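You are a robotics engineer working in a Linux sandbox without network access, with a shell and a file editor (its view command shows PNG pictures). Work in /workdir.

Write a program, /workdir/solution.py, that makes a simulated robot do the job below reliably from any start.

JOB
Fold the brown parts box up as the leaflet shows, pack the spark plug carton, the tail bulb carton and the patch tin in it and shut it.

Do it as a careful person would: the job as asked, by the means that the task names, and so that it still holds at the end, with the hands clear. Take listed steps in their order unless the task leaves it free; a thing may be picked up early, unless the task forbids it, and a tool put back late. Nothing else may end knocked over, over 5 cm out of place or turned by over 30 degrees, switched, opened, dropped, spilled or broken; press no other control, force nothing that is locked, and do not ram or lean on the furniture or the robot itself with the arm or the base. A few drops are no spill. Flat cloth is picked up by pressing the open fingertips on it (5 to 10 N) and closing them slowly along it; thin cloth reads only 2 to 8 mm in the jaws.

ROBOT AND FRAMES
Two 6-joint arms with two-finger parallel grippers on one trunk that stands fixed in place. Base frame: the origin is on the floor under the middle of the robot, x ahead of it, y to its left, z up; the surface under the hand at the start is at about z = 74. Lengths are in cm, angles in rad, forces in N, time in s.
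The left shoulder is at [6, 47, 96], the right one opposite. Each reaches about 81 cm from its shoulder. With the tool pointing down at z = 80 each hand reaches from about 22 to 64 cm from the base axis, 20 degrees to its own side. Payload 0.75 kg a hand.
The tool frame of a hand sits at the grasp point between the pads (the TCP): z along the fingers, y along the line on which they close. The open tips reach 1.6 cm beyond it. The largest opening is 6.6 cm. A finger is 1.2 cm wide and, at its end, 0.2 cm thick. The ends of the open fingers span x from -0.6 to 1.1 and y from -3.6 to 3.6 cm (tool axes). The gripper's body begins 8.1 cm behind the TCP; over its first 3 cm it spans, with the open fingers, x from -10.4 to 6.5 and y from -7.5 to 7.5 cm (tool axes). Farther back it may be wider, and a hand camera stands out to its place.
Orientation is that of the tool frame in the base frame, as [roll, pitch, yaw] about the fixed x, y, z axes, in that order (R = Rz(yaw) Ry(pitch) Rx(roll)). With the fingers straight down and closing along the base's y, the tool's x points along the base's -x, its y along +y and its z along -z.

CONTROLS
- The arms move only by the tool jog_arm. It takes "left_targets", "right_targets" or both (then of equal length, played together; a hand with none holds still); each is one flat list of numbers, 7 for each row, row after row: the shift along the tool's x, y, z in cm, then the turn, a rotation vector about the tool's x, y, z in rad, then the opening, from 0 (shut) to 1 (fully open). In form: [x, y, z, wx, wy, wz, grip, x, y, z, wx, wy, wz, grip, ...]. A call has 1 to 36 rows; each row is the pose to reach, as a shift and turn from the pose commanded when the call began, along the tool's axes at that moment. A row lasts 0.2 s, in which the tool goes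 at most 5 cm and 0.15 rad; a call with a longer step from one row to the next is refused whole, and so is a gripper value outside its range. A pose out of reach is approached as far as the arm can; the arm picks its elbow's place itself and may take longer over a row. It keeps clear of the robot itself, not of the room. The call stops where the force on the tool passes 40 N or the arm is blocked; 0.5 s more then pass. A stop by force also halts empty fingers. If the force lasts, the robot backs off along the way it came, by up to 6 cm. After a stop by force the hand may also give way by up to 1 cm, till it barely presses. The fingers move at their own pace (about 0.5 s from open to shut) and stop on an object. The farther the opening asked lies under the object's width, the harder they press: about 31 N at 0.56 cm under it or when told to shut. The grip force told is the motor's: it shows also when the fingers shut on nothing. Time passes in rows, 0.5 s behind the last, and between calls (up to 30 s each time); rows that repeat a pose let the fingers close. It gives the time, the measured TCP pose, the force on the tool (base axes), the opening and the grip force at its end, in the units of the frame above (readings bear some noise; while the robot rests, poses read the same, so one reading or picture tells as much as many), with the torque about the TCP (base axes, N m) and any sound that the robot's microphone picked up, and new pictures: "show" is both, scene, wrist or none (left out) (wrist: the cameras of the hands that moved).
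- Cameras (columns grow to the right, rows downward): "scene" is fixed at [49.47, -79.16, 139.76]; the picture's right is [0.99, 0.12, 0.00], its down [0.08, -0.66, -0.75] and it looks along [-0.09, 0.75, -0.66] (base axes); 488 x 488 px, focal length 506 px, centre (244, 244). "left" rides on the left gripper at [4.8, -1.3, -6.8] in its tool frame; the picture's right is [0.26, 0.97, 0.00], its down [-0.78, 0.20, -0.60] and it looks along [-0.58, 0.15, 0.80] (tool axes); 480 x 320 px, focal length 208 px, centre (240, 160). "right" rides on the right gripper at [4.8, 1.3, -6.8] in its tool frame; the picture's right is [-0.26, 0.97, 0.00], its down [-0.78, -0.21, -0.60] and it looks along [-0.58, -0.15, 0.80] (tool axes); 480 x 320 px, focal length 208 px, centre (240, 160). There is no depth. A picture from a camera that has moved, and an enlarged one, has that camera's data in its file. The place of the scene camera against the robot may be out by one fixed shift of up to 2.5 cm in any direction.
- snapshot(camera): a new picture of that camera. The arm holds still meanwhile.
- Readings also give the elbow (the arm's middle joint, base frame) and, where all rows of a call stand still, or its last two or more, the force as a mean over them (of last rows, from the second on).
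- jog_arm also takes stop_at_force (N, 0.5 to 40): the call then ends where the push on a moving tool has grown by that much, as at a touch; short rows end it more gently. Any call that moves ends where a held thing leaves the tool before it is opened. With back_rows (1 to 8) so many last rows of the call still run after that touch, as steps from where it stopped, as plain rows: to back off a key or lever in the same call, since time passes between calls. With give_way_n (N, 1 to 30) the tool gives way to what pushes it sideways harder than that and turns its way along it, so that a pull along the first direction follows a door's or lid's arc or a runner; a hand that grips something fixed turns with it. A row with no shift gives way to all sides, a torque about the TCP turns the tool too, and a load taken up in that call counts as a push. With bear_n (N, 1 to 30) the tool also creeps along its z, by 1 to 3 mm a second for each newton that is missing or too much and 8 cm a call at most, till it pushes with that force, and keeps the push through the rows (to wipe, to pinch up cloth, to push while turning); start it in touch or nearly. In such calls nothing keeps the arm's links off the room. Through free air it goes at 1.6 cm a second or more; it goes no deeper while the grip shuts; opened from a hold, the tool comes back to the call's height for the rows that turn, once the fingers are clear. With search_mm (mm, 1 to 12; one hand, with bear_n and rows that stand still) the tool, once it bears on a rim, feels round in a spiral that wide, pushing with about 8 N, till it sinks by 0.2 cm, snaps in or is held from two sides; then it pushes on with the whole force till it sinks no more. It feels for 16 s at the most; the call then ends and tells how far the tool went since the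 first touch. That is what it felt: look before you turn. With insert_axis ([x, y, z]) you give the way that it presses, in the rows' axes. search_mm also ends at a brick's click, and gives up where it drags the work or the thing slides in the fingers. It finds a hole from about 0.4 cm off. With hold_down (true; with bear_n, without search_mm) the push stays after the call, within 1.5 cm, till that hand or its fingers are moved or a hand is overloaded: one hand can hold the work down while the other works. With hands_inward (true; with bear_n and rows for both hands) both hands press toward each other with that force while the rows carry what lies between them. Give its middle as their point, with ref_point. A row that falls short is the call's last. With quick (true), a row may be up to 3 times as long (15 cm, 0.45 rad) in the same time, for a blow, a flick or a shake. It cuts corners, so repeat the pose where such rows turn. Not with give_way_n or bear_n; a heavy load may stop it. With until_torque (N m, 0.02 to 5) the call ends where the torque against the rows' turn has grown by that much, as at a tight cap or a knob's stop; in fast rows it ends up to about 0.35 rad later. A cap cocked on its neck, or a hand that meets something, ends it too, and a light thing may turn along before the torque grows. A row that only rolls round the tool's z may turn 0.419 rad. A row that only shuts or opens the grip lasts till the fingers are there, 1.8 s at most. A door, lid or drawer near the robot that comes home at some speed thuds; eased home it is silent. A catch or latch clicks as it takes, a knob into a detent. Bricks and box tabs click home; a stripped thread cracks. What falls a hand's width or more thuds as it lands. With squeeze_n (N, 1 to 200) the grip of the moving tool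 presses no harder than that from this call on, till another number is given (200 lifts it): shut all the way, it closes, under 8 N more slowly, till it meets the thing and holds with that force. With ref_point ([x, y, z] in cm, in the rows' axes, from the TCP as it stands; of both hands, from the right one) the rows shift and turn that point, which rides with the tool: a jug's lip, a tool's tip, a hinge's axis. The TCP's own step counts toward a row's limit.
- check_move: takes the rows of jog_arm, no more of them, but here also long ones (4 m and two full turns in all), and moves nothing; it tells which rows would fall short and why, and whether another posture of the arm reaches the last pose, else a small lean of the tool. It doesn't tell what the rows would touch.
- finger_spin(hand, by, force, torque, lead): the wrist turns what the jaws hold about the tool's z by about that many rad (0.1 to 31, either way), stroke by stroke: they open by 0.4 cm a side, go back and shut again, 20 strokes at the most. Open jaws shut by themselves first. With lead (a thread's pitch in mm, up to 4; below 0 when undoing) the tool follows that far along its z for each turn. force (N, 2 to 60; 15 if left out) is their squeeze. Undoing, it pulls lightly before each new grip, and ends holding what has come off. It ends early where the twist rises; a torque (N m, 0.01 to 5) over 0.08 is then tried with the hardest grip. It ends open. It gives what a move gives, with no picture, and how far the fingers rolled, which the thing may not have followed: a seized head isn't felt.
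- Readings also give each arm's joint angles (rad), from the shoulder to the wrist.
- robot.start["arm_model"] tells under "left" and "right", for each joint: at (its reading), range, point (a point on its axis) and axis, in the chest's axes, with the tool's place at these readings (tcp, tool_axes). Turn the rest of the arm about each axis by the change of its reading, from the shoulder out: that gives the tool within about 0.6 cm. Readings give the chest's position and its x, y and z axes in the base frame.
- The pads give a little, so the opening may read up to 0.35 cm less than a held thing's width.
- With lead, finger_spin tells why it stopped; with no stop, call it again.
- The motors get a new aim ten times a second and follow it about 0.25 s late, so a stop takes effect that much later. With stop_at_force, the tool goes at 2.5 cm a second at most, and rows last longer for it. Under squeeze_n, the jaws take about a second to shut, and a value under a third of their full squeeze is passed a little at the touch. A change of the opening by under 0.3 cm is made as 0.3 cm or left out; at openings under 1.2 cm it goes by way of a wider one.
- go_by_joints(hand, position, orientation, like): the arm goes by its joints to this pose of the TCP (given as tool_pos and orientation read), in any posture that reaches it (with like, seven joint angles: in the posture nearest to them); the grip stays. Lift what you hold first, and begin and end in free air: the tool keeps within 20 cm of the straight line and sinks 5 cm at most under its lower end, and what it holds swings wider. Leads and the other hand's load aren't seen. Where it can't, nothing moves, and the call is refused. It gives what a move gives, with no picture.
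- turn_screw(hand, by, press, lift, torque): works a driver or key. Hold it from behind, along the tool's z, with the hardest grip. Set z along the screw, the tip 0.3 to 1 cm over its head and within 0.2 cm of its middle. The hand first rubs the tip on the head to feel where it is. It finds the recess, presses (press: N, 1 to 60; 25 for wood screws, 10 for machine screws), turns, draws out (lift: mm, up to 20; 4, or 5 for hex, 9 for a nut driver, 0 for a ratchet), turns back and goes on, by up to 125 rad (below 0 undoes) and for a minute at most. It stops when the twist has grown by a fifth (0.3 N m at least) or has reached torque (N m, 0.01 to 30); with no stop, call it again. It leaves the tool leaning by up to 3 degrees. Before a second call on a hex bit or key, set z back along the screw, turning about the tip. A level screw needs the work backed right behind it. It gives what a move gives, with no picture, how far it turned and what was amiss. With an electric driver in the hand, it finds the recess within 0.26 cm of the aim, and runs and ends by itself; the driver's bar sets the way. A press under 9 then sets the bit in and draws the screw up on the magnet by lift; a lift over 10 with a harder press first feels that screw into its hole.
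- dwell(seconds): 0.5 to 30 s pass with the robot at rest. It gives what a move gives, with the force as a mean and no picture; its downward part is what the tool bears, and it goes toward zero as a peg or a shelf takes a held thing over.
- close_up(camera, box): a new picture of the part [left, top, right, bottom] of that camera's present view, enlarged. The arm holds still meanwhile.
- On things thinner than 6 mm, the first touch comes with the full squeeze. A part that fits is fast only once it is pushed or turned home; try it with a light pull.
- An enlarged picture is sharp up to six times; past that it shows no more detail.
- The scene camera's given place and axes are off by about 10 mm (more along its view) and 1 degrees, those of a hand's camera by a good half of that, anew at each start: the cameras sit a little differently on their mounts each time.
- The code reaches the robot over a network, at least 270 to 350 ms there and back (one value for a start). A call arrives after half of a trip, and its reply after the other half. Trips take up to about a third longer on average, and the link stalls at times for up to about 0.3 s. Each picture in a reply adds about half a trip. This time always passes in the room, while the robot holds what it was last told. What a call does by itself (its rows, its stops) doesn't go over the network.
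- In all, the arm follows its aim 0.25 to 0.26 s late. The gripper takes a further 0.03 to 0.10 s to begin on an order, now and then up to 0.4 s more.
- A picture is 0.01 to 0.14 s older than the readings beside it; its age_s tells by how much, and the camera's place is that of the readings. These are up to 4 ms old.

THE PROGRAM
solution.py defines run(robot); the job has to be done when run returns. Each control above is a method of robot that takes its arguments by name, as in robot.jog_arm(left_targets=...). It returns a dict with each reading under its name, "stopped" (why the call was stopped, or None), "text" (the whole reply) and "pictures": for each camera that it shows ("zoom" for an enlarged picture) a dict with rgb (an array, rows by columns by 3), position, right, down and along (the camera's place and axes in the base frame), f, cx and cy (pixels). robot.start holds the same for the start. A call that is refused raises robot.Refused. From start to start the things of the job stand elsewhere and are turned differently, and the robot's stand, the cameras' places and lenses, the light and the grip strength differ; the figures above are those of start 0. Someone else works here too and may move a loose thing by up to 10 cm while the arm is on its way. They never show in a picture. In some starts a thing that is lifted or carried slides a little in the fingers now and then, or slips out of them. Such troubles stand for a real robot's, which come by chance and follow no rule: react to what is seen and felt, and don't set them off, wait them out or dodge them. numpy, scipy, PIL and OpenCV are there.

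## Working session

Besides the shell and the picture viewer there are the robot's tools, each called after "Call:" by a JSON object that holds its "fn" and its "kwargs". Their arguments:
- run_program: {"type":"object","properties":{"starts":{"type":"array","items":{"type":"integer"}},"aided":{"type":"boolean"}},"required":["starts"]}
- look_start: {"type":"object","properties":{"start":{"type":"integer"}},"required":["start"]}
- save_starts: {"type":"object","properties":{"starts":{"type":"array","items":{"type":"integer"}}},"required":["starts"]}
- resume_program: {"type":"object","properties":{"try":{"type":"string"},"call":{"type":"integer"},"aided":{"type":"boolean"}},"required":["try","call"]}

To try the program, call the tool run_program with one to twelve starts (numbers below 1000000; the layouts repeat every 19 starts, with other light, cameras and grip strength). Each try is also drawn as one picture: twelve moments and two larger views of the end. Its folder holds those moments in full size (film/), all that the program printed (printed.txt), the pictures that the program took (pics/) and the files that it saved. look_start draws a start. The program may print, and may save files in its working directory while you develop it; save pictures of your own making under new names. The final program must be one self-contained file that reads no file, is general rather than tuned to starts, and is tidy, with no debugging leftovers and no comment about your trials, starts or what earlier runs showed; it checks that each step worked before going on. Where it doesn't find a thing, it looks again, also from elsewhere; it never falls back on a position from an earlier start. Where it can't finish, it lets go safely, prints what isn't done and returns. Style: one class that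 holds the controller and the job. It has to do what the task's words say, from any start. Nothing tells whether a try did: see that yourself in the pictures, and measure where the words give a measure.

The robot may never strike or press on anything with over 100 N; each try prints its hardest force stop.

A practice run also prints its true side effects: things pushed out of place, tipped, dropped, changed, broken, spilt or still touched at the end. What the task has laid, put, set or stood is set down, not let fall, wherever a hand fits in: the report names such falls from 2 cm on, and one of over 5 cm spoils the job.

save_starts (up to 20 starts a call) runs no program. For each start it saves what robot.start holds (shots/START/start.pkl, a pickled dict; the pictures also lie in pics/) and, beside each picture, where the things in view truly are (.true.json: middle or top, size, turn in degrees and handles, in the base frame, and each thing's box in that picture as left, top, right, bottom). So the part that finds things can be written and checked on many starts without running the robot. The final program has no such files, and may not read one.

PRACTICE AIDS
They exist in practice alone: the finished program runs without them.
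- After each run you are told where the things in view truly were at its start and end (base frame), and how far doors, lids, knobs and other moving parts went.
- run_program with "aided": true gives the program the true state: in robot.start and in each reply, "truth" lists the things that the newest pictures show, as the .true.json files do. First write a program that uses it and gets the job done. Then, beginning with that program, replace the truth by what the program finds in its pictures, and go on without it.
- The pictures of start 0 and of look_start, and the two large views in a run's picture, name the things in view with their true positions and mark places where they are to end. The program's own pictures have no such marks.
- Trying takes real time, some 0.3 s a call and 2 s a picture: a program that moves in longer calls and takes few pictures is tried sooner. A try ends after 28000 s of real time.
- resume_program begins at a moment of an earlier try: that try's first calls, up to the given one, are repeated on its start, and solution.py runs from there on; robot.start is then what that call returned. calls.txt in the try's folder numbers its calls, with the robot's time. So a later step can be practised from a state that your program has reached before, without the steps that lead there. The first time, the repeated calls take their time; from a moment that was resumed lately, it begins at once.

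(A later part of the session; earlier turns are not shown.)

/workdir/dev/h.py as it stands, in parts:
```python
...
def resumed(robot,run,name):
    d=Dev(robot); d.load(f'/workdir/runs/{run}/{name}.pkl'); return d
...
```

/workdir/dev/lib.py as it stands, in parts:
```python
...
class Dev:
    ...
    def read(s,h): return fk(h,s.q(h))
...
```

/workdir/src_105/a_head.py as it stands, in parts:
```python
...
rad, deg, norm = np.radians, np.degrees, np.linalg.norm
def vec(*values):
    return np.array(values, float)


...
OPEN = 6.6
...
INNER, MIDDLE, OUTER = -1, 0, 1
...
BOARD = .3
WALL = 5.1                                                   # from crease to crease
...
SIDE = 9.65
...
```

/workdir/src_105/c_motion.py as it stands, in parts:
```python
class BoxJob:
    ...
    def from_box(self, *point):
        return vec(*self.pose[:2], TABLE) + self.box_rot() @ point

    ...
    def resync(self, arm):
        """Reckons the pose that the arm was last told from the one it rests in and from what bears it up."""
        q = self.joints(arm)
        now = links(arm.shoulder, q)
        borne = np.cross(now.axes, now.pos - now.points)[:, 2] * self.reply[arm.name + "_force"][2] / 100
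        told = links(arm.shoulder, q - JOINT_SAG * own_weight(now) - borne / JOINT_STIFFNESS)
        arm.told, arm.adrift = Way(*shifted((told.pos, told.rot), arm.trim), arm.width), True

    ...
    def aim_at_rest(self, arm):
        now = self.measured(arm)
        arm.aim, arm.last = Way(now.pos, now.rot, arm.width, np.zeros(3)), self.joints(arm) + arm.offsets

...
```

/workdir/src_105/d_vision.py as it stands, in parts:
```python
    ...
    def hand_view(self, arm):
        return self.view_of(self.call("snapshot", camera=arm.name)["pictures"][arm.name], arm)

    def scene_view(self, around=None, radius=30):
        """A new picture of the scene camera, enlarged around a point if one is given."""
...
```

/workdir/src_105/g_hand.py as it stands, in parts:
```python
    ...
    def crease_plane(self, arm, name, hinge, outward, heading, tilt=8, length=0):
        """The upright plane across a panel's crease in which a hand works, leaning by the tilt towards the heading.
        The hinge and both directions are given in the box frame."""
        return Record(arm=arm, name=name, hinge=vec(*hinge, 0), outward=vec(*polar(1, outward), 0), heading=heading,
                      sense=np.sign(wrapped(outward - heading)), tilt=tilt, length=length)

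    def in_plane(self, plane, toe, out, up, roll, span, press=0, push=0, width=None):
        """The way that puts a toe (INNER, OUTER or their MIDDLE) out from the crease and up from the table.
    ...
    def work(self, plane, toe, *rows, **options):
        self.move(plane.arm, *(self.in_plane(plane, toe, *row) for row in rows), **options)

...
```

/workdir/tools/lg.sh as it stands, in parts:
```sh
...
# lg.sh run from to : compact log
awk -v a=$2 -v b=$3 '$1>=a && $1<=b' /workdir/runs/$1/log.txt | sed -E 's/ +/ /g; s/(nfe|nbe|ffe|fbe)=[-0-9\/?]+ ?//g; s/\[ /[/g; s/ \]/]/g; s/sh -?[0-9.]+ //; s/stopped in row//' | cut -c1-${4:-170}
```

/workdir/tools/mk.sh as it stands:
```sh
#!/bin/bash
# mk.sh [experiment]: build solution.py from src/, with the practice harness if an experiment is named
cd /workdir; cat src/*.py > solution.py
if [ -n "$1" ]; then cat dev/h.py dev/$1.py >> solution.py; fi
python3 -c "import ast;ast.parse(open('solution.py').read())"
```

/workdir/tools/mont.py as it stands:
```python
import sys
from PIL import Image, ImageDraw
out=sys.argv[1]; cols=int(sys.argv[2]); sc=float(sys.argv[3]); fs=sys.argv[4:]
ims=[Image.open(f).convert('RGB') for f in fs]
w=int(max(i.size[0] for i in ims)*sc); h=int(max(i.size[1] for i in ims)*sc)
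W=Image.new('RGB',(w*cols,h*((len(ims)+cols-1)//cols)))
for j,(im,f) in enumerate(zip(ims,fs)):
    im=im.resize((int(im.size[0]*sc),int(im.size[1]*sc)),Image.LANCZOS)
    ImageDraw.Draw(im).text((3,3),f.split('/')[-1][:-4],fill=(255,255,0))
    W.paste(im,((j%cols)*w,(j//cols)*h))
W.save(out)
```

```bash
cd /workdir; for s in 609 629; do echo "--- $s"; sed -n '/==  fold_front/,/done fold_front/p' runs/105_start$s/log.txt | sed -E 's/ (ns|nfe|nbe|fs|ffe|fbe)=[-0-9\/?]+//g' | cut -c1-170; done | head -120
```

```text
--- 609
357 ==  fold_front t=868
359 look () moved 0.2 pose [ 37.4   1.2 180.1] err [-0.1   0.74  1.08] share 0.93 [158, 60, 108, 57, 47]
362 look ('inner',) moved 0.1 pose [ 37.4   1.2 180.1] err [-0.09  0.69  1.06] share 0.99 [170]
363     l [ 2.14  1.12 -2.6   6.6 ] in [-1.16  1.52] out [5.42 1.18] w 6.59 sh 0.6 F [-1  1  1] box(37.5,0.5,179)t0
366     l [ 2.14  0.15 -2.6   6.6  20.  ] in [-1.08  0.29] out [5.5 0. ] w 6.59 sh 0.1 F [-3  4 18] box(37.5,0.5,179)t0
367     l [ 2.14  0.15 -3.4   6.6  20.  ] in [-0.97  0.25] out [ 5.49 -0.07] w 6.47 sh 1.0 F [-5  5 18] box(37.4,0.6,179)t0
368     l [ 2.14  0.15 -2.9   6.6  20.  ] in [-1.    0.28] out [ 5.46 -0.02] w 6.47 sh 0.4 F [-4  2 15] box(37.4,0.6,179)t0
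369     l [ 2.24  0.15 -2.9   5.9  20.  ] in [-0.84  0.21] out [ 5.2  -0.08] w 6.04 sh 0.0 F [-3  5 17] box(37.4,0.7,179)t0
370     l [-0.84  0.3  33.33  5.88 17.22  0.    5.08] in [-0.69  0.23] out [3.36 2.81] w 4.8 sh 0.2 F [ 3 -2 18] box(37.4,0.8,180)t0
371     l [-0.84  8.    0.    6.6 ] in [-0.51  7.97] out [5.89 7.97] w 6.4 sh 0.5 F [ 0  1 -2] box(37.5,0.6,180)t0
374 look ('inner',) moved 0.2 pose [ 37.4   1.3 180.3] err [-0.09  0.72  0.35] share 0.99 [171]
375     l [ 2.16  1.33 -2.6   6.6 ] in [-0.97  1.57] out [5.42 1.27] w 6.4 sh 0.7 F [-1  1  2] box(37.5,0.6,180)t0
376     l [ 2.16  0.15 -2.6   6.6  20.  ] in [-0.9   0.18] out [ 5.56 -0.11] w 6.47 sh 0.4 F [-4  4 18] box(37.5,0.6,180)t0
377     l [ 2.26  0.15 -2.6   5.9  20.  ] in [-0.75  0.2 ] out [ 5.26 -0.07] w 6.01 sh 0.3 F [-2  4 21] box(37.5,0.8,180)t0
378     l [-0.75  0.3  33.33  5.8  17.22  0.    5.  ] in [-0.72  0.29] out [3.46 2.93] w 4.95 sh 0.3 F [ 4 -3 19] box(37.5,0.8,180)t0
379     l [-0.75  8.    0.    6.6 ] in [-0.57  8.1 ] out [6.02 8.12] w 6.59 sh 0.3 F [ 0  0 -2] box(37.5,0.8,180)t0
382 look ('inner',) moved 0.1 pose [ 37.4   1.5 180.4] err [-0.09  0.66  0.36] share 0.99 [174]
383     l [ 2.16  1.33 -2.6   6.6 ] in [-1.31  1.86] out [5.27 1.56] w 6.59 sh 0.5 F [0 1 1] box(37.5,0.8,180)t0
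385     l [ 2.16  0.15 -2.6   6.6  20.  ] in [-1.03  0.2 ] out [ 5.51 -0.11] w 6.55 sh 1.0 F [-4  4 27] box(37.5,0.8,180)t0
386     l [ 2.16  0.15 -2.1   6.6  20.  ] in [-1.    0.25] out [ 5.58 -0.02] w 6.59 sh -0.0 F [ 2 -1 21] box(37.5,0.8,180)t0
387     l [ 2.16  0.15 -2.9   6.6  20.  ] in [-1.06  0.26] out [ 5.53 -0.04] w 6.59 sh 0.6 F [-1  2 24] box(37.5,0.8,180)t0
388     l [ 2.16  0.15 -2.4   6.6  20.  ] in [-0.98  0.21] out [ 5.61 -0.07] w 6.59 sh 0.4 F [ 1  0 22] box(37.5,0.8,180)t0
389     l [ 2.26  0.15 -2.4   5.9  20.  ] in [-0.87  0.25] out [ 5.24 -0.03] w 6.12 sh 0.4 F [-1  3 25] box(37.5,0.9,180)t0
390     l [-0.87  0.3  40.    5.82 16.67  0.    5.02] in [-0.82  0.29] out [2.99 3.35] w 4.88 sh 0.3 F [ 4 -4 21] box(37.5,1.0,180)t0
391     l [-0.87  8.    0.    6.6 ] in [-0.5  7.7] out [5.9  7.71] w 6.4 sh 0.4 F [ 0  0 -2] box(37.5,0.8,180)t0
404 look () moved 0.4 pose [ 37.1   0.3 180. ] err [-0.09  0.73  1.02] share 0.99 [120]
408 look ('inner',) moved 0.0 pose [ 37.1   0.3 180.1] err [-0.06  0.73  1.12] share 0.99 [170]
409     l [ 2.17  1.37 -2.6   6.6 ] in [-1.33  1.74] out [5.25 1.43] w 6.59 sh 0.7 F [-1  2  1] box(37.2,-0.4,179)t0
411     l [ 2.17  0.15 -2.6   6.6  20.  ] in [-0.96  0.23] out [ 5.62 -0.06] w 6.59 sh 0.2 F [-2  3 20] box(37.2,-0.4,179)t0
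412     l [ 2.27  0.15 -2.6   5.9  20.  ] in [-0.74  0.21] out [ 5.26 -0.08] w 6.01 sh 0.4 F [-3  4 19] box(37.1,-0.2,179)t0
413     l [-0.74  0.3  40.    5.72 16.67  0.    4.92] in [-0.73  0.31] out [3.6  3.84] w 5.58 sh 0.4 F [ 8 -8 25] top=25 inner=25 box(37.2,-0.2,179)t0
414     l [-0.74  8.    0.    6.6 ] in [-0.72  8.02] out [5.87 7.99] w 6.59 sh 0.5 F [ 0  2 -2] top=9 inner=9 box(37.2,-0.5,179)t0
417 look ('inner',) moved 0.3 pose [ 37.2   0.2 179.6] err [-0.05  0.66  0.59] share 0.99 [171] top=0/9 inner=19/9
423     l [ 12.5   2.  -45.    3.5] in [10.06  4.47] out [12.67  1.88] w 3.67 sh 0.7 F [-1  1  1] top=9 inner=9 box(37.2,-0.6,179)t0
424     l [  9.7   0.5 -42.    3.5] in [7.24 2.72] out [9.97 0.26] w 3.67 sh 0.2 F [ 2 -2  0] top=9 inner=9 box(37.2,-0.6,179)t0
426     l [ 13.    4.  -48.    3.5] in [10.76  6.53] out [13.03  4.02] w 3.39 sh 0.8 F [-1  0  1] front=32 top=11 inner=11 box(37.2,-0.6,179)t0
428 look ('front',) moved 0.2 pose [ 37.    0.1 179.5] err [-0.16  0.69  0.46] share 1.00 [147] front=31/32 top=0/11 inner=20/11
429     l [  7.19   5.42 -47.94   5.52] in [7.32 5.36] out [11.01  1.28] w 5.5 sh 0.4 F [2 0 2] front=32 top=11 inner=11 box(37.2,-0.6,179)t0
432     l [ -2.85   8.1  -49.22   5.28] in [-2.54  8.25] out [0.81 4.34] w 5.15 sh 0.2 F [ 2 -4  2] front=90 top=24 inner=21 box(37.1,-0.6,179)t0
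433     l [ -1.9    4.5  -33.69   2.52  17.     1.5 ] in [-1.76  4.37] out [0.58 2.83] w 2.81 sh -0.3 F [-4  2 13] front=88 top=91 inner=43 box(37.1,-0.6,179)t0
434     l [ -3.5    3.4  -14.38   4.03   4.  ] in [-3.45  3.2 ] out [0.52 2.2 ] w 4.1 sh -0.2 F [ 3 -2  3] front=88 top=96 inner=33 box(37.1,-0.6,179)t0
438 STOPPED stopped in row 8 (left hand): the held thing left the tool; the comman [[1.3, -1.3, 1.7], [0.6, 0.3, -0.8]]
439 STOPPED stopped in row 1 (left hand): the held thing left the tool; the comman [[1.1, -1.2, 1.6], [0.4, -0.4, -0.4]]
440     l [-2.5  0.9  0.   2.9] in [-2.65  1.18] out [0.08 1.17] w 2.73 sh 0.6 F [ 2 -2  4] front=89 top=97 inner=60 box(37.2,-0.7,178)t0
441     l [-0.7  0.8  0.   2. ] in [-2.29  1.09] out [0.01 1.06] w 2.3 sh -0.2 F [-4  4 -1] front=89 top=93 inner=68 box(37.2,-0.7,178)t0
442     l [-0.33  0.85  0.    1.    0.    0.    0.  ] in [-1.9   1.17] out [0.28 1.14] w 2.18 sh -0.8 F [-3  4  0] front=89 top=89 inner=74 box(37.1,-0.4,178)t0
443     l [-0.33  0.85 -5.    1.    0.    0.    0.  ] in [-1.39  1.21] out [0.2  1.06] w 1.6 sh 1.5 F [-2  3  2] front=89 top=76 inner=93 box(37.2,-0.5,178)t0
444     l [-0.33  0.85  5.    1.    8.    0.    0.  ] in [-1.24  1.02] out [0.43 1.15] w 1.68 sh -0.7 F [ 3 -4 12] front=90 top=72 inner=98 box(37.4,-0.3,179)t0
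445     l [-0.33  0.85 -6.    1.    0.    0.    0.  ] in [-0.88  1.11] out [-0.02  1.01] w 0.86 sh 1.6 F [-2  2 -2] front=90 top=72 inner=108 back=-2 box(37.4,-0.7,179)t5
446 NOTE heard: click, click
446     l [-0.33  0.85  6.    1.    8.    0.    0.  ] in [-0.5   0.82] out [0.39 0.91] w 0.9 sh -0.3 F [ 2 -3 11] front=90 top=80 inner=101 box(37.5,-0.4,180)t0
447     l [-0.33  0.9   0.    1.    0.    0.    0.  ] in [-0.79  0.9 ] out [0.07 0.9 ] w 0.86 sh 1.4 F [-3  3 -1] front=90 top=80 inner=101 box(37.3,-0.7,179)t0
448     l [-3.   12.   -8.75  6.58] in [-3.07 11.92] out [ 3.4  10.93] w 6.55 sh 0.3 F [-3  3 -1] front=90 top=80 inner=99 box(37.3,-0.7,179)t0
450 look () moved 0.3 pose [ 37.2   0.1 180.2] err [-0.12  0.8   1.2 ] share 0.99 [169, 169, 41, 82, 150] front=91/90 top=80/80 inner=100/99
450 done fold_front  box(37.3,-0.7,179)t0
--- 629
340 ==  fold_front t=890
342 look () moved 0.1 pose [ 37.1   0.3 179.4] err [-0.26  0.04 -0.6 ] share 0.88 [145, 47, 51, 49, 46]
345 look ('inner',) moved 0.0 pose [ 37.1   0.3 179.4] err [-0.26  0.01 -0.62] share 1.00 [152]
346     r [ 2.14  1.14 -2.6   6.6 ] in [-1.25  1.33] out [5.31 1.04] w 6.57 sh 0.8 F [-1  1  0] box(37.4,0.3,180)t0
347     r [ 2.14  0.15 -2.6   6.6  20.  ] in [-1.05  0.37] out [5.49 0.1 ] w 6.55 sh 0.6 F [-3  4 21] box(37.3,0.4,180)t0
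348     r [ 2.14  0.15 -2.1   6.6  20.  ] in [-1.12  0.43] out [5.47 0.16] w 6.59 sh -0.1 F [ 1 -1 24] box(37.3,0.4,180)t0
349     r [ 2.14  0.15 -2.9   6.6  20.  ] in [-0.98  0.33] out [5.56 0.05] w 6.55 sh 0.9 F [-2  3 24] box(37.3,0.4,180)t0
350     r [ 2.14  0.15 -2.4   6.6  20.  ] in [-1.03  0.35] out [5.53 0.12] w 6.57 sh -0.1 F [ 3 -2 22] box(37.3,0.4,180)t0
351     r [ 2.14  0.15 -3.2   6.6  20.  ] in [-1.07  0.37] out [5.48 0.08] w 6.55 sh 0.9 F [ 0  2 28] box(37.3,0.4,180)t0
352     r [ 2.14  0.15 -2.7   6.6  20.  ] in [-1.07  0.36] out [5.47 0.1 ] w 6.55 sh 0.3 F [ 2 -1 22] box(37.3,0.4,180)t0
353     r [ 2.24  0.15 -2.7   5.9  20.  ] in [-0.85  0.19] out [ 5.16 -0.08] w 6.01 sh 0.6 F [-4  6 18] box(37.3,0.5,180)t0
354     r [-0.85  0.3  33.33  5.89 17.22  0.    5.09] in [-0.83  0.36] out [3.49 3.12] w 5.12 sh 0.2 F [ 5 -3 20] box(37.3,0.6,180)t0
355     r [-0.85  8.    0.    6.6 ] in [-0.73  7.98] out [5.7  8.01] w 6.43 sh 0.3 F [ 1  1 -1] box(37.3,0.5,180)t0
358 look ('inner',) moved 0.2 pose [ 37.1   0.5 179.5] err [-0.21  0.02 -0.47] share 1.00 [148]
359     r [ 2.15  1.19 -2.6   6.6 ] in [-0.95  1.48] out [5.47 1.21] w 6.43 sh 0.8 F [-1  0  2] box(37.3,0.5,180)t0
362     r [ 2.15  0.15 -2.6   6.6  20.  ] in [-0.96  0.15] out [ 5.47 -0.11] w 6.43 sh 0.4 F [-5  4 21] box(37.3,0.5,180)t0
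363     r [ 2.25  0.15 -2.6   5.9  20.  ] in [-0.85  0.18] out [ 5.21 -0.08] w 6.07 sh 0.3 F [-2  2 23] box(37.3,0.7,180)t0
364     r [-0.85  0.3  33.33  5.89 17.22  0.    5.09] in [-0.78  0.39] out [3.48 3.12] w 5.06 sh 0.2 F [ 3 -5 21] box(37.3,0.8,180)t0
365     r [-0.85  8.    0.    6.6 ] in [-0.85  7.99] out [5.51 7.99] w 6.36 sh 0.3 F [ 1  0 -2] box(37.3,0.6,180)t0
368 look ('inner',) moved 0.1 pose [ 37.1   0.6 179.6] err [-0.19 -0.03 -0.44] share 0.99 [148]
369     r [ 2.15  1.23 -2.6   6.6 ] in [-1.12  1.38] out [5.24 1.09] w 6.36 sh 0.6 F [0 0 2] box(37.3,0.6,180)t0
371     r [ 2.15  0.15 -2.6   6.6  20.  ] in [-0.87  0.19] out [ 5.49 -0.07] w 6.36 sh 0.1 F [-2  1 22] box(37.3,0.6,180)t0
372     r [ 2.15  0.15 -3.4   6.6  20.  ] in [-1.1  0.3] out [ 5.42 -0.02] w 6.53 sh 1.0 F [-4  4 19] box(37.3,0.5,180)t0
373     r [ 2.15  0.15 -2.9   6.6  20.  ] in [-1.11  0.29] out [ 5.42 -0.02] w 6.53 sh 0.8 F [-1  1 20] box(37.3,0.5,180)t0
374     r [ 2.15  0.15 -2.4   6.6  20.  ] in [-1.14  0.3 ] out [5.38 0.02] w 6.53 sh 0.1 F [ 0  0 19] box(37.3,0.5,180)t0
375     r [ 2.15  0.15 -3.2   6.6  20.  ] in [-1.08  0.29] out [ 5.46 -0.01] w 6.55 sh 1.0 F [-2  4 24] box(37.3,0.5,180)t0
376     r [ 2.15  0.15 -2.7   6.6  20.  ] in [-1.14  0.28] out [ 5.4  -0.01] w 6.55 sh 0.8 F [-1  1 19] box(37.3,0.5,180)t0
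377     r [ 2.25  0.15 -2.7   5.9  20.  ] in [-0.87  0.2 ] out [ 5.14 -0.08] w 6.01 sh 0.2 F [-3  4 18] box(37.3,0.7,180)t0
378     r [-0.87  0.3  40.    5.83 16.67  0.    5.03] in [-0.83  0.33] out [3.05 3.51] w 5.02 sh 0.4 F [ 6 -7 22] box(37.3,0.8,180)t0
379     r [-0.87  8.    0.    6.6 ] in [-0.78  7.97] out [5.56 7.94] w 6.34 sh 0.3 F [ 0  0 -2] box(37.4,0.6,180)t0
382 look ('inner',) moved 0.1 pose [ 37.2   0.6 179.7] err [-0.19 -0.02 -0.34] share 0.99 [148]
383     r [ 2.15  1.2  -2.6   6.6 ] in [-1.03  1.33] out [5.3  1.04] w 6.34 sh 0.8 F [-1  1  2] box(37.4,0.6,180)t0
384     r [ 2.15  0.15 -2.6   6.6  20.  ] in [-1.01  0.23] out [ 5.35 -0.06] w 6.36 sh 0.4 F [-4  4 21] box(37.4,0.6,180)t0
385     r [ 2.25  0.15 -2.6   5.9  20.  ] in [-0.86  0.2 ] out [ 5.12 -0.07] w 5.98 sh 0.2 F [-3  2 18] box(37.4,0.7,180)t0
386     r [-0.86  0.3  40.    5.83 16.67  0.    5.03] in [-0.78  0.36] out [3.09 3.52] w 5.0 sh 0.4 F [ 6 -6 23] box(37.4,0.8,180)t0
387     r [-0.86  8.    0.    6.6 ] in [-0.86  7.98] out [5.73 7.96] w 6.59 sh 0.4 F [ 1  0 -2] box(37.4,0.6,180)t0
390 look ('inner',) moved 0.0 pose [ 37.2   0.6 179.7] err [-0.17  0.   -0.31] share 0.99 [148]
391     r [ 2.16  1.25 -2.6   6.6 ] in [-1.18  1.36] out [5.4  1.07] w 6.59 sh 0.7 F [-1  0  0] box(37.4,0.6,180)t0
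392     r [ 2.16  0.15 -2.6   6.6  20.  ] in [-1.09  0.2 ] out [ 5.47 -0.08] w 6.57 sh 0.5 F [-5  4 18] box(37.4,0.6,180)t0
393     r [ 2.26  0.15 -2.6   5.9  20.  ] in [-0.87  0.19] out [ 5.15 -0.08] w 6.03 sh 0.1 F [-4  4 18] box(37.4,0.8,180)t0
394     r [-0.87  0.3  40.    5.83 16.67  0.    5.03] in [-0.93  0.4 ] out [3.01 3.61] w 5.08 sh 0.3 F [ 6 -6 22] box(37.4,0.9,180)t0
395     r [-0.87  8.    0.    6.6 ] in [-0.83  7.95] out [5.74 7.95] w 6.57 sh 0.4 F [ 1  1 -3] box(37.4,0.7,180)t0
398 look ('inner',) moved 0.1 pose [ 37.2   0.7 179.7] err [-0.19 -0.03 -0.33] share 0.99 [148]
399     r [ 2.15  1.19 -2.6   6.6 ] in [-1.17  1.34] out [5.39 1.08] w 6.57 sh 0.7 F [-1  1  0] box(37.4,0.7,180)t0
400     r [ 2.15  0.15 -2.6   6.6  20.  ] in [-1.12  0.11] out [ 5.45 -0.16] w 6.57 sh 0.3 F [-3  3 20] box(37.4,0.7,180)t0
401     r [ 2.25  0.15 -2.6   5.9  20.  ] in [-0.93  0.18] out [ 5.13 -0.08] w 6.07 sh 0.4 F [-3  4 21] box(37.4,0.9,180)t0
402     r [-0.93  0.3  40.    5.88 16.67  0.    5.08] in [-0.84  0.45] out [3.39 3.91] w 5.46 sh 0.4 F [  7 -10  26] top=25 inner=22 box(37.4,0.7,180)t0
403     r [-0.93  8.    0.    6.6 ] in [-0.94  8.06] out [5.65 8.04] w 6.59 sh 0.3 F [-1  0 -2] top=9 inner=7 box(37.5,0.5,179)t0
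406 look ('inner',) moved 0.3 pose [ 37.3   0.5 179.1] err [-0.21 -0.03  0.08] share 1.00 [147] top=0/9 inner=18/7
413     r [ 12.5   2.  -45.    3.5] in [9.99 4.46] out [12.48  1.96] w 3.53 sh 1.1 F [-1  1  1] top=9 inner=7 box(37.5,0.5,179)t0
414     r [  9.7   0.5 -42.    3.5] in [7.06 2.85] out [9.68 0.49] w 3.53 sh 0.3 F [ 2 -1  2] top=9 inner=7 box(37.5,0.5,179)t0
416     r [ 13.    4.  -48.    3.5] in [10.58  6.59] out [12.94  3.97] w 3.53 sh 0.9 F [-1  1  1] front=33 top=11 inner=9 box(37.5,0.5,179)t0
418 look ('front',) moved 0.2 pose [ 37.1   0.5 179. ] err [-0.43  0.01 -0.  ] share 1.00 [138] front=34/33 top=0/11 inner=20/9
419     r [  7.19   5.42 -47.94   5.52] in [7.15 5.39] out [10.85  1.29] w 5.52 sh 0.4 F [ 2 -2  2] front=33 top=11 inner=9 box(37.5,0.5,179)t0
420     r [ -2.85   8.1  -49.22   5.28] in [-2.48  8.08] out [0.95 4.13] w 5.23 sh 0.3 F [ 3 -5  4] front=90 top=26 inner=19 box(37.5,0.5,179)t0
421     r [ -1.9    4.5  -33.69   2.52  17.     1.5 ] in [-2.04  3.65] out [0.25 2.16] w 2.73 sh -0.3 F [-4  4  8] front=88 top=98 inner=49 box(37.5,0.5,179)t0
422     r [ -3.5    3.4  -14.38   4.03   4.  ] in [-3.63  3.05] out [0.28 2.07] w 4.03 sh -0.0 F [ 4 -2  2] front=88 top=94 inner=38 box(37.5,0.5,179)t0
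426     r [-2.5  0.9  0.   2.9] in [-3.05  1.49] out [-0.22  1.44] w 2.83 sh -0.4 F [ 1 -1  4] front=89 top=97 inner=58 box(37.7,0.3,179)t0
427     r [-0.7  0.8  0.   2. ] in [-2.45  1.43] out [-0.16  1.39] w 2.29 sh -1.1 F [-2  4  1] front=89 top=94 inner=67 box(37.6,0.4,179)t0
428     r [-0.33  0.85  0.    1.    0.    0.    0.  ] in [-1.75  1.5 ] out [-0.03  1.47] w 1.72 sh -2.4 F [-2  2  2] front=89 top=79 inner=89 box(37.6,0.5,179)t0
429     r [-0.33  0.85 -5.    1.    0.    0.    0.  ] in [-1.1   1.43] out [-0.11  1.34] w 0.99 sh 2.2 F [0 2 3] front=90 top=70 inner=108 box(37.7,0.4,179)t1
430     r [-0.33  0.85  5.    1.    8.    0.    0.  ] in [-0.82  1.34] out [0.04 1.41] w 0.86 sh -0.0 F [ 5 -5 17] front=90 top=79 inner=102 box(37.9,0.6,180)t0
431     r [-0.33  0.85 -6.    1.    0.    0.    0.  ] in [-0.8   1.33] out [0.03 1.24] w 0.84 sh 1.9 F [-2  2  2] front=90 top=79 inner=101 back=-2 box(38.0,0.5,180)t5
```

```bash
cd /workdir; cat > dev/x5.py <<'E'
def run(robot):
    d=resumed(robot,'105_start608','clear_table'); d.reply=robot.start
    d.pose=vec(39.4,10.6,179.7); d.folds['near side']=88
    arm=d.front_arm; arm.width=4.92
    for a in d.arms: d.resync(a); d.aim_at_rest(a)
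    plane=d.crease_plane(arm,'far side',(-SIDE,-3),180,90,5,WALL); d.in_plane(plane,INNER,0,0,0,5)
    out=-.9; length=WALL; high=WALL*np.sin(rad(11)); press=10
    def row(roll, angle, bite):
        slant = rad(angle - roll)
        span = (length * np.cos(slant) + .15 - out * np.cos(rad(roll)) if angle - roll < 90 else (.15 - out * np.sin(rad(angle))) / np.sin(slant))
        return out, BOARD, roll, min(OPEN, span - min(bite, 0)), press * (1 - roll / 240), 0, span - bite
    path = [(roll, roll + deg(np.arcsin(min(.9, (high - out * np.sin(rad(roll))) / length))), .8) for roll in np.linspace(0, 38, 13)]
    d.scene_view(d.from_box(-11,-3,2),9); d.hand_view(arm)
    for i,(roll,angle,_) in enumerate(path[::-1]):
        d.work(plane,INNER,row(roll,angle,-.5))
        if i%3==2: d.scene_view(d.from_box(-11,-3,2),9); d.hand_view(arm)
    print(open('log.txt').read())
E
tools/mk.sh x5
```

```text
(no output)
```

Call:
{"fn": "resume_program", "kwargs": {"try": "105_start608", "call": 253, "aided": true}}

```text
start 608: the program ran to its end; ended at 596 s after 23 calls; force stops 0; side effects: kit box is still touched; kit box left side is still touched; picture: runs/106_start608/film.png
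truly, at the start (base frame, cm): brown parts box middle [41.0, 0.4, 74.1], turned 140.0 degrees; spark plug carton middle [34.9, 30.4, 75.2], turned -156.0 degrees; brown parts box inside top [40.9, 0.3, 74.3], turned 140.0 degrees; tail bulb carton middle [50.9, 29.5, 75.3], turned -24.0 degrees; patch tin middle [48.5, -41.1, 75.0], turned -18.0 degrees; brown parts box back wall middle [34.4, -7.4, 74.1], turned to -0.0 degrees (shut 90.0, open 0.0); brown parts box lid middle [28.2, -14.9, 74.1], turned to -0.0 degrees (shut 90.0, open 0.0); brown parts box left back ear middle [43.9, -15.2, 74.1], turned to 0.0 degrees (shut 90.0, open 0.0); brown parts box left lid wing middle [36.6, -22.2, 74.1], turned to 0.0 degrees (shut 90.0, open 0.0); brown parts box right back ear middle [25.1, 0.4, 74.1], turned to 0.0 degrees (shut 90.0, open 0.0); brown parts box right lid wing middle [19.5, -8.0, 74.1], turned to 0.0 degrees (shut 90.0, open 0.0); brown parts box lid flap middle [22.3, -22.0, 74.1], turned to 0.0 degrees (shut 90.0, open 0.0); brown parts box left side middle [50.4, -7.4, 74.1], turned to 0.0 degrees (shut 90.0, open 0.0); brown parts box right side middle [31.6, 8.3, 74.1], turned to 0.0 degrees (shut 90.0, open 0.0); brown parts box right front ear middle [38.1, 16.1, 74.1], turned to -0.0 degrees (shut 90.0, open 0.0); brown parts box front wall middle [47.5, 8.3, 74.1], turned to -0.0 degrees (shut 90.0, open 0.0)
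truly, at the end (base frame, cm): brown parts box middle [38.2, 11.0, 74.2], turned -179.0 degrees; spark plug carton middle [43.9, 47.6, 75.2], turned 180.0 degrees; brown parts box inside top [38.2, 10.9, 74.3], turned -179.0 degrees; tail bulb carton middle [53.5, 47.6, 75.3], turned 0.0 degrees; patch tin middle [48.5, -41.1, 75.0], turned -18.0 degrees; brown parts box left side middle [50.4, 11.3, 74.9], turned to 15.9 degrees (shut 90.0, open 0.0); brown parts box left front ear middle [50.1, 21.6, 74.8], turned to 0.0 degrees (shut 90.0, open 0.0); brown parts box left back ear middle [50.6, 1.1, 74.9], turned to 0.1 degrees (shut 90.0, open 0.0); brown parts box front wall middle [38.0, 21.3, 74.2], turned to 0.0 degrees (shut 90.0, open 0.0); brown parts box wall top middle [37.9, 24.1, 74.2], turned to -0.0 degrees (shut 90.0, open 0.0); brown parts box back wall middle [38.5, 0.8, 74.2], turned to 0.0 degrees (shut 90.0, open 0.0); brown parts box inner wall middle [37.9, 27.0, 74.2], turned to -0.0 degrees (shut 90.0, open 0.0); brown parts box right side middle [28.5, 10.8, 76.7], turned to 87.6 degrees (shut 90.0, open 0.0); brown parts box left lid wing middle [49.9, -9.0, 74.2], turned to 0.1 degrees (shut 90.0, open 0.0); brown parts box right front ear middle [27.4, 20.9, 76.7], turned to -18.0 degrees (shut 90.0, open 0.0); brown parts box lid middle [38.7, -8.9, 74.2], turned to -0.0 degrees (shut 90.0, open 0.0)
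truly, parts that move: brown parts box back wall turns from 90 (shut) to 0 (open) degrees: -0 at the start, -0 to -0 on the way, 0 at the end; brown parts box lid turns from 90 (shut) to 0 (open) degrees: -0 at the start, -0 to -0 on the way, -0 at the end; brown parts box left back ear turns from 90 (shut) to 0 (open) degrees: 0 at the start, 0 to 0.1 on the way, 0.1 at the end; brown parts box left lid wing turns from 90 (shut) to 0 (open) degrees: 0 at the start, 0 to 0.1 on the way, 0.1 at the end; brown parts box right back ear turns from 90 (shut) to 0 (open) degrees: 0 at the start, -39.2 to 0.1 on the way, -18 at the end; brown parts box right lid wing turns from 90 (shut) to 0 (open) degrees: 0 at the start, 0 to 0.1 on the way, 0.1 at the end; brown parts box lid flap turns from 90 (shut) to 0 (open) degrees: 0 at the start, 0 to 0 on the way, 0 at the end; brown parts box left side turns from 90 (shut) to 0 (open) degrees: 0 at the start, 0 to 22.9 on the way, 15.9 at the end
 70     l [-0.9   0.3  38.    6.23  8.42  0.    6.23] in [-0.76  0.41] out [4.05 4.19] w 6.11 sh 0.1 F [ 3 -5 11] ns=88 nfe=-18 nbe=-18 fs=22 box(38.3,11.1,181)t0
 71     l [-0.9   0.3  34.83  6.27  8.55  0.    6.27] in [-0.78  0.38] out [4.19 3.89] w 6.08 sh 0.3 F [ 1 -4 11] ns=88 nfe=-18 nbe=-18 fs=22 box(38.3,11.1,181)t0
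 72     l [-0.9   0.3  31.67  6.31  8.68  0.    6.31] in [-0.79  0.43] out [4.39 3.66] w 6.11 sh 0.3 F [ 1 -4  9] ns=88 nfe=-18 nbe=-18? fs=22 box(38.3,11.1,181)t0
 75     l [-0.9   0.3  28.5   6.34  8.81  0.    6.34] in [-0.78  0.38] out [4.59 3.29] w 6.11 sh 0.2 F [ 2 -4 12] ns=88 nfe=-18 nbe=-18? fs=17 box(38.2,11.1,181)t0
 76     l [-0.9   0.3  25.33  6.38  8.94  0.    6.38] in [-0.87  0.32] out [4.85 3.02] w 6.32 sh 0.4 F [ 2 -5 11] ns=88 nfe=-18 nbe=-18? fs=17 box(38.2,11.1,181)t0
 77     l [-0.9   0.3  22.17  6.41  9.08  0.    6.41] in [-0.82  0.45] out [5.03 2.83] w 6.32 sh 0.3 F [ 1 -3  9] ns=88 nfe=-18 nbe=-18? fs=16 box(38.2,11.1,181)t0
 80     l [-0.9   0.3  19.    6.44  9.21  0.    6.44] in [-0.83  0.42] out [5.15 2.49] w 6.32 sh 0.3 F [ 1 -3 10] ns=88 nfe=-18 nbe=-18? fs=16 box(38.2,11.1,181)t0
 81     l [-0.9   0.3  15.83  6.47  9.34  0.    6.47] in [-0.92  0.32] out [5.18 2.04] w 6.34 sh 0.2 F [ 2 -4 10] ns=88 nfe=-18 nbe=-18? fs=16 box(38.2,11.1,181)t0
 82     l [-0.9   0.3  12.67  6.49  9.47  0.    6.49] in [-0.85  0.39] out [5.36 1.8 ] w 6.37 sh 0.2 F [ 3 -5 12] ns=88 nfe=-18 nbe=-18? fs=16 box(38.2,11.1,181)t0
 85     l [-0.9   0.3   9.5   6.51  9.6   0.    6.51] in [-0.89  0.4 ] out [5.4  1.44] w 6.37 sh 0.2 F [ 2 -4 10] ns=88 nfe=-18 nbe=-18? fs=16 box(38.2,11.0,181)t0
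 86     l [-0.9   0.3   6.33  6.53  9.74  0.    6.53] in [-0.88  0.33] out [5.49 1.03] w 6.4 sh 0.1 F [ 4 -6 12] ns=88 nfe=-18 nbe=-18? fs=16 box(38.2,11.0,181)t0
 87     l [-0.9   0.3   3.17  6.55  9.87  0.    6.55] in [-0.87  0.38] out [5.54 0.76] w 6.42 sh 0.0 F [ 4 -7 14] ns=88 nfe=-18 nbe=-18? fs=16 box(38.2,11.0,181)t0
 90     l [-0.9   0.3   0.    6.56 10.    0.    6.56] in [-0.88  0.37] out [5.54 0.38] w 6.42 sh 0.1 F [ 6 -6 14] ns=88 nfe=-18 nbe=-18? fs=16 box(38.2,11.0,181)t0
```

```bash
cd /workdir; ls runs/106_start608/pics/*.png | tail -12; python3 tools/mont.py /tmp/m.png 4 0.8 $(ls runs/106_start608/pics/*.png | grep -v '/000' | tail -10 | sed -n '1,4p;7,10p')
```

```text
runs/106_start608/pics/299_zoom.png
runs/106_start608/pics/300_left.png
runs/106_start608/pics/304_zoom.png
runs/106_start608/pics/305_left.png
runs/106_start608/pics/309_zoom.png
runs/106_start608/pics/310_left.png
runs/106_start608/pics/314_zoom.png
runs/106_start608/pics/315_left.png
runs/106_start608/pics/319_zoom.png
runs/106_start608/pics/320_left.png
```

View /tmp/m.png

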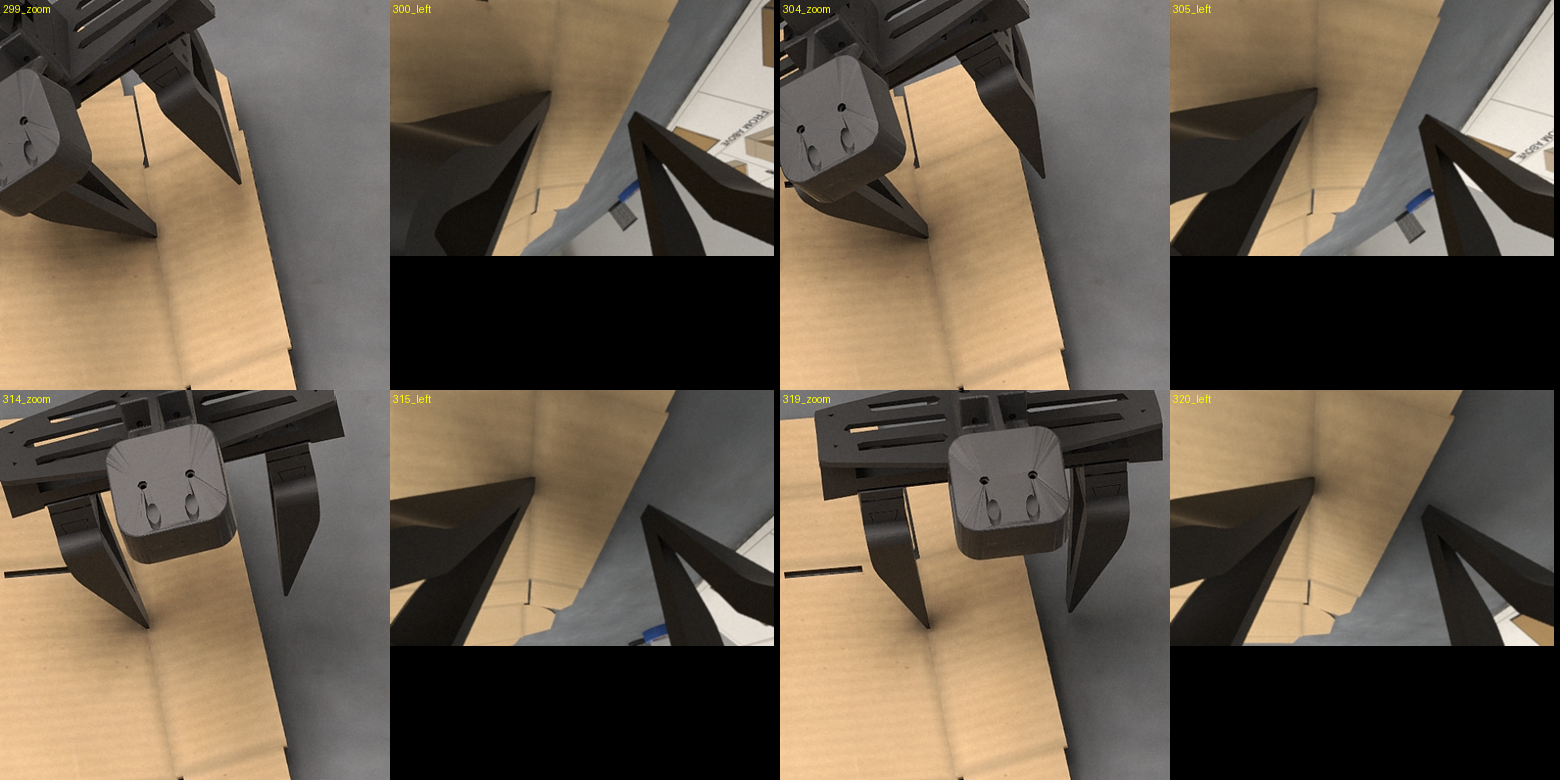

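```bash
cd /workdir; tools/mk.sh; cat tools/mk.sh; wc solution.py; awk 'length>124{print FILENAME":"NR": "length}' solution.py; python3 -m pyflakes solution.py 2>&1 | head; python3 - <<'E'
import re,ast
s=open('/workdir/solution.py').read(); t=ast.parse(s)
names=set()
for n in ast.walk(t):
    if isinstance(n,(ast.FunctionDef,ast.ClassDef)): names.add(n.name)
    if isinstance(n,ast.Name) and isinstance(n.ctx,ast.Store): names.add(n.id)
    if isinstance(n,ast.Attribute) and isinstance(n.ctx,ast.Store): names.add(n.attr)
    if isinstance(n,ast.keyword) and n.arg: names.add(n.arg)
    if isinstance(n,ast.arg): names.add(n.arg)
print([n for n in names if len(re.findall(r'\b'+n+r'\b',s))<2])
E
```

```text
#!/bin/bash
# mk.sh [experiment]: build solution.py from src/, with the practice harness if an experiment is named
cd /workdir; cat src/*.py > solution.py
if [ -n "$1" ]; then cat dev/h.py dev/$1.py >> solution.py; fi
python3 -c "import ast;ast.parse(open('solution.py').read())"
 1539  9962 83984 solution.py
solution.py:147: 125
solution.py:432: 125
solution.py:846: 125
solution.py:873: 130
solution.py:1313: 128
solution.py:1363: 129
solution.py:1421: 126
solution.py:1425: 129
solution.py:1470: 130
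solution.py:1472: 125
solution.py:1489: 128
python3.13: No module named pyflakes
['defaults', 'default', '__init__', 'borderValue', 'fold_doubt', 'like']
```

```bash
cd /workdir; awk 'length>120{print FILENAME":"FNR": "$0}' src/*.py; grep -n "doubt" src/*.py dev/h.py tools/*.py | cut -c1-140
```

```text
src/a_head.py:147: SPRUNG = [{"back": back, "lid": lid, "flap": 52} for back, lid in ((50, 35), (58, 44), (72, 52))]  # a lid that has sprung up
src/a_head.py:221:     return vec(FRONT, BOARD / 2) + polar(WALL, back) + polar(along, back + lid) + polar(down, last) + polar(out, last - 90)
src/b_sight.py:210:         if len(patch) < .5 * thing.size[1] * thing.size[2] * scale ** 2 or not (20 < middle[0] < 80 and abs(middle[1]) < 65):
src/c_motion.py:167:         """Ways that rise to a height over the table, swing by the joints, clear of the box, and sink to the way's end."""
src/c_motion.py:202:         return sorted((Way(vec(x, y * arm.side, z), tool_rot(heading * arm.side, 7), OPEN) for x, y, z, heading in RESTS),
src/e_setup.py:17:                 self.pose, self.scene_error = seen.pose, np.r_[place - given[0], turn_between(np.eye(3), axes @ given[1].T)]
src/f_look.py:5:         cameras = [vec(.04, .04, .04, .002, .002, .002) if view.arm else vec(.2, .2, .2, .001, .001, .001) for view in views]
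src/f_look.py:32:             fit = max((self.fit_box(views, pose, folds, sought) for pose, folds in [(fit.pose, fit.folds), *zip(poses, guesses)]),
src/f_look.py:99:             if place is not None and norm(place[:2] - expected[:2]) < 2 and abs(wrapped(place[2] - expected[2], 180)) < 20:
src/h_job.py:95:         self.toes(plane, ((-2.5, .9), (.4, .9)), ((-4.3, 2), (.8, 2)), ((-5, 6), (1.5, 5)), ((-3, 12), (3.5, 11)), step=1)
src/h_job.py:139:             self.crease(self.crease_plane(arm, name, (9.2 * sign, 21.5), 90 - 90 * sign, -90, tilt, 4.27), LID_STATION, 91, 160)
src/h_job.py:166:             self.work(plane, MIDDLE, *(row(angle, np.interp(angle, (0, 30), (flap, 40))) for angle in (10, 20, 30, 45, 62)),
src/h_job.py:189:             self.work(plane, MIDDLE, (edge[0] + 4, edge[1] - 2.2, -45, 0), (*on_lid(back, lid, 12.5, out=1.6), -45, 0), step=1.5)
src/h_job.py:190:             self.move(arm, *(self.behind_lid(plane, angle, 0) for angle in np.linspace(back + 5, 90, 9)), step=1.5, rest=4)
src/h_job.py:211:         spots = [vec(x, y + .5) for x in np.linspace(-spare[0], spare[0], 25) for y in np.linspace(-spare[1], spare[1], 5)]
src/h_job.py:247:                     *(self.behind_lid(plane, 90, angle, .3, *polar(3, 90 - angle)) for angle in np.linspace(lid + 8, low, 7))]
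src/h_job.py:251:                 *((*on_lid(angle, 0, -.8, out=.35), -45, 0, 0, push) for angle, push in zip(np.linspace(back, 90, 4), range(4))),
src/h_job.py:296:         if self.look(arm, guesses=[{"back": 90, "lid": max(63, lid + 3), "flap": 82}, *SPRUNG]) < 1.5 and self.folds["back"] > 80:
src/h_job.py:298:             self.work(front, OUTER, (5.75, 7, -22, 4.26, 1, push), (6, 6.45, -20, 4.37, 1, .8 * push), (7.3, 6.3, -12, 5, 1),
src/h_job.py:315:         guesses = [{}, {"back": 30, "lid": 0, "flap": 52}, *SPRUNG, *({"back": 88, "lid": lid, "flap": 90} for lid in (80, 92))]
src/b_sight.py:151:    doubt = np.sqrt(np.diag(np.linalg.inv(information)))
src/b_sight.py:154:                  doubt=doubt[:3], fold_doubt=dict(zip(fold_spreads, doubt[3:])))
src/e_setup.py:39:        doubt = np.linalg.inv(fit.information)[3:, 3:] + np.diag(vec(.06, .06, .06, .002, .002, .002) ** 2)
src/e_setup.py:41:                      weights=np.linalg.cholesky(np.linalg.inv(doubt)).T)
tools/v2.py:9:        print(r,L.n,name,*(('true',L.true[name],'old',L.est[name],'new %.0f +-%.1f'%(f.folds[name],f.fold_doubt[name]),'***' i
```

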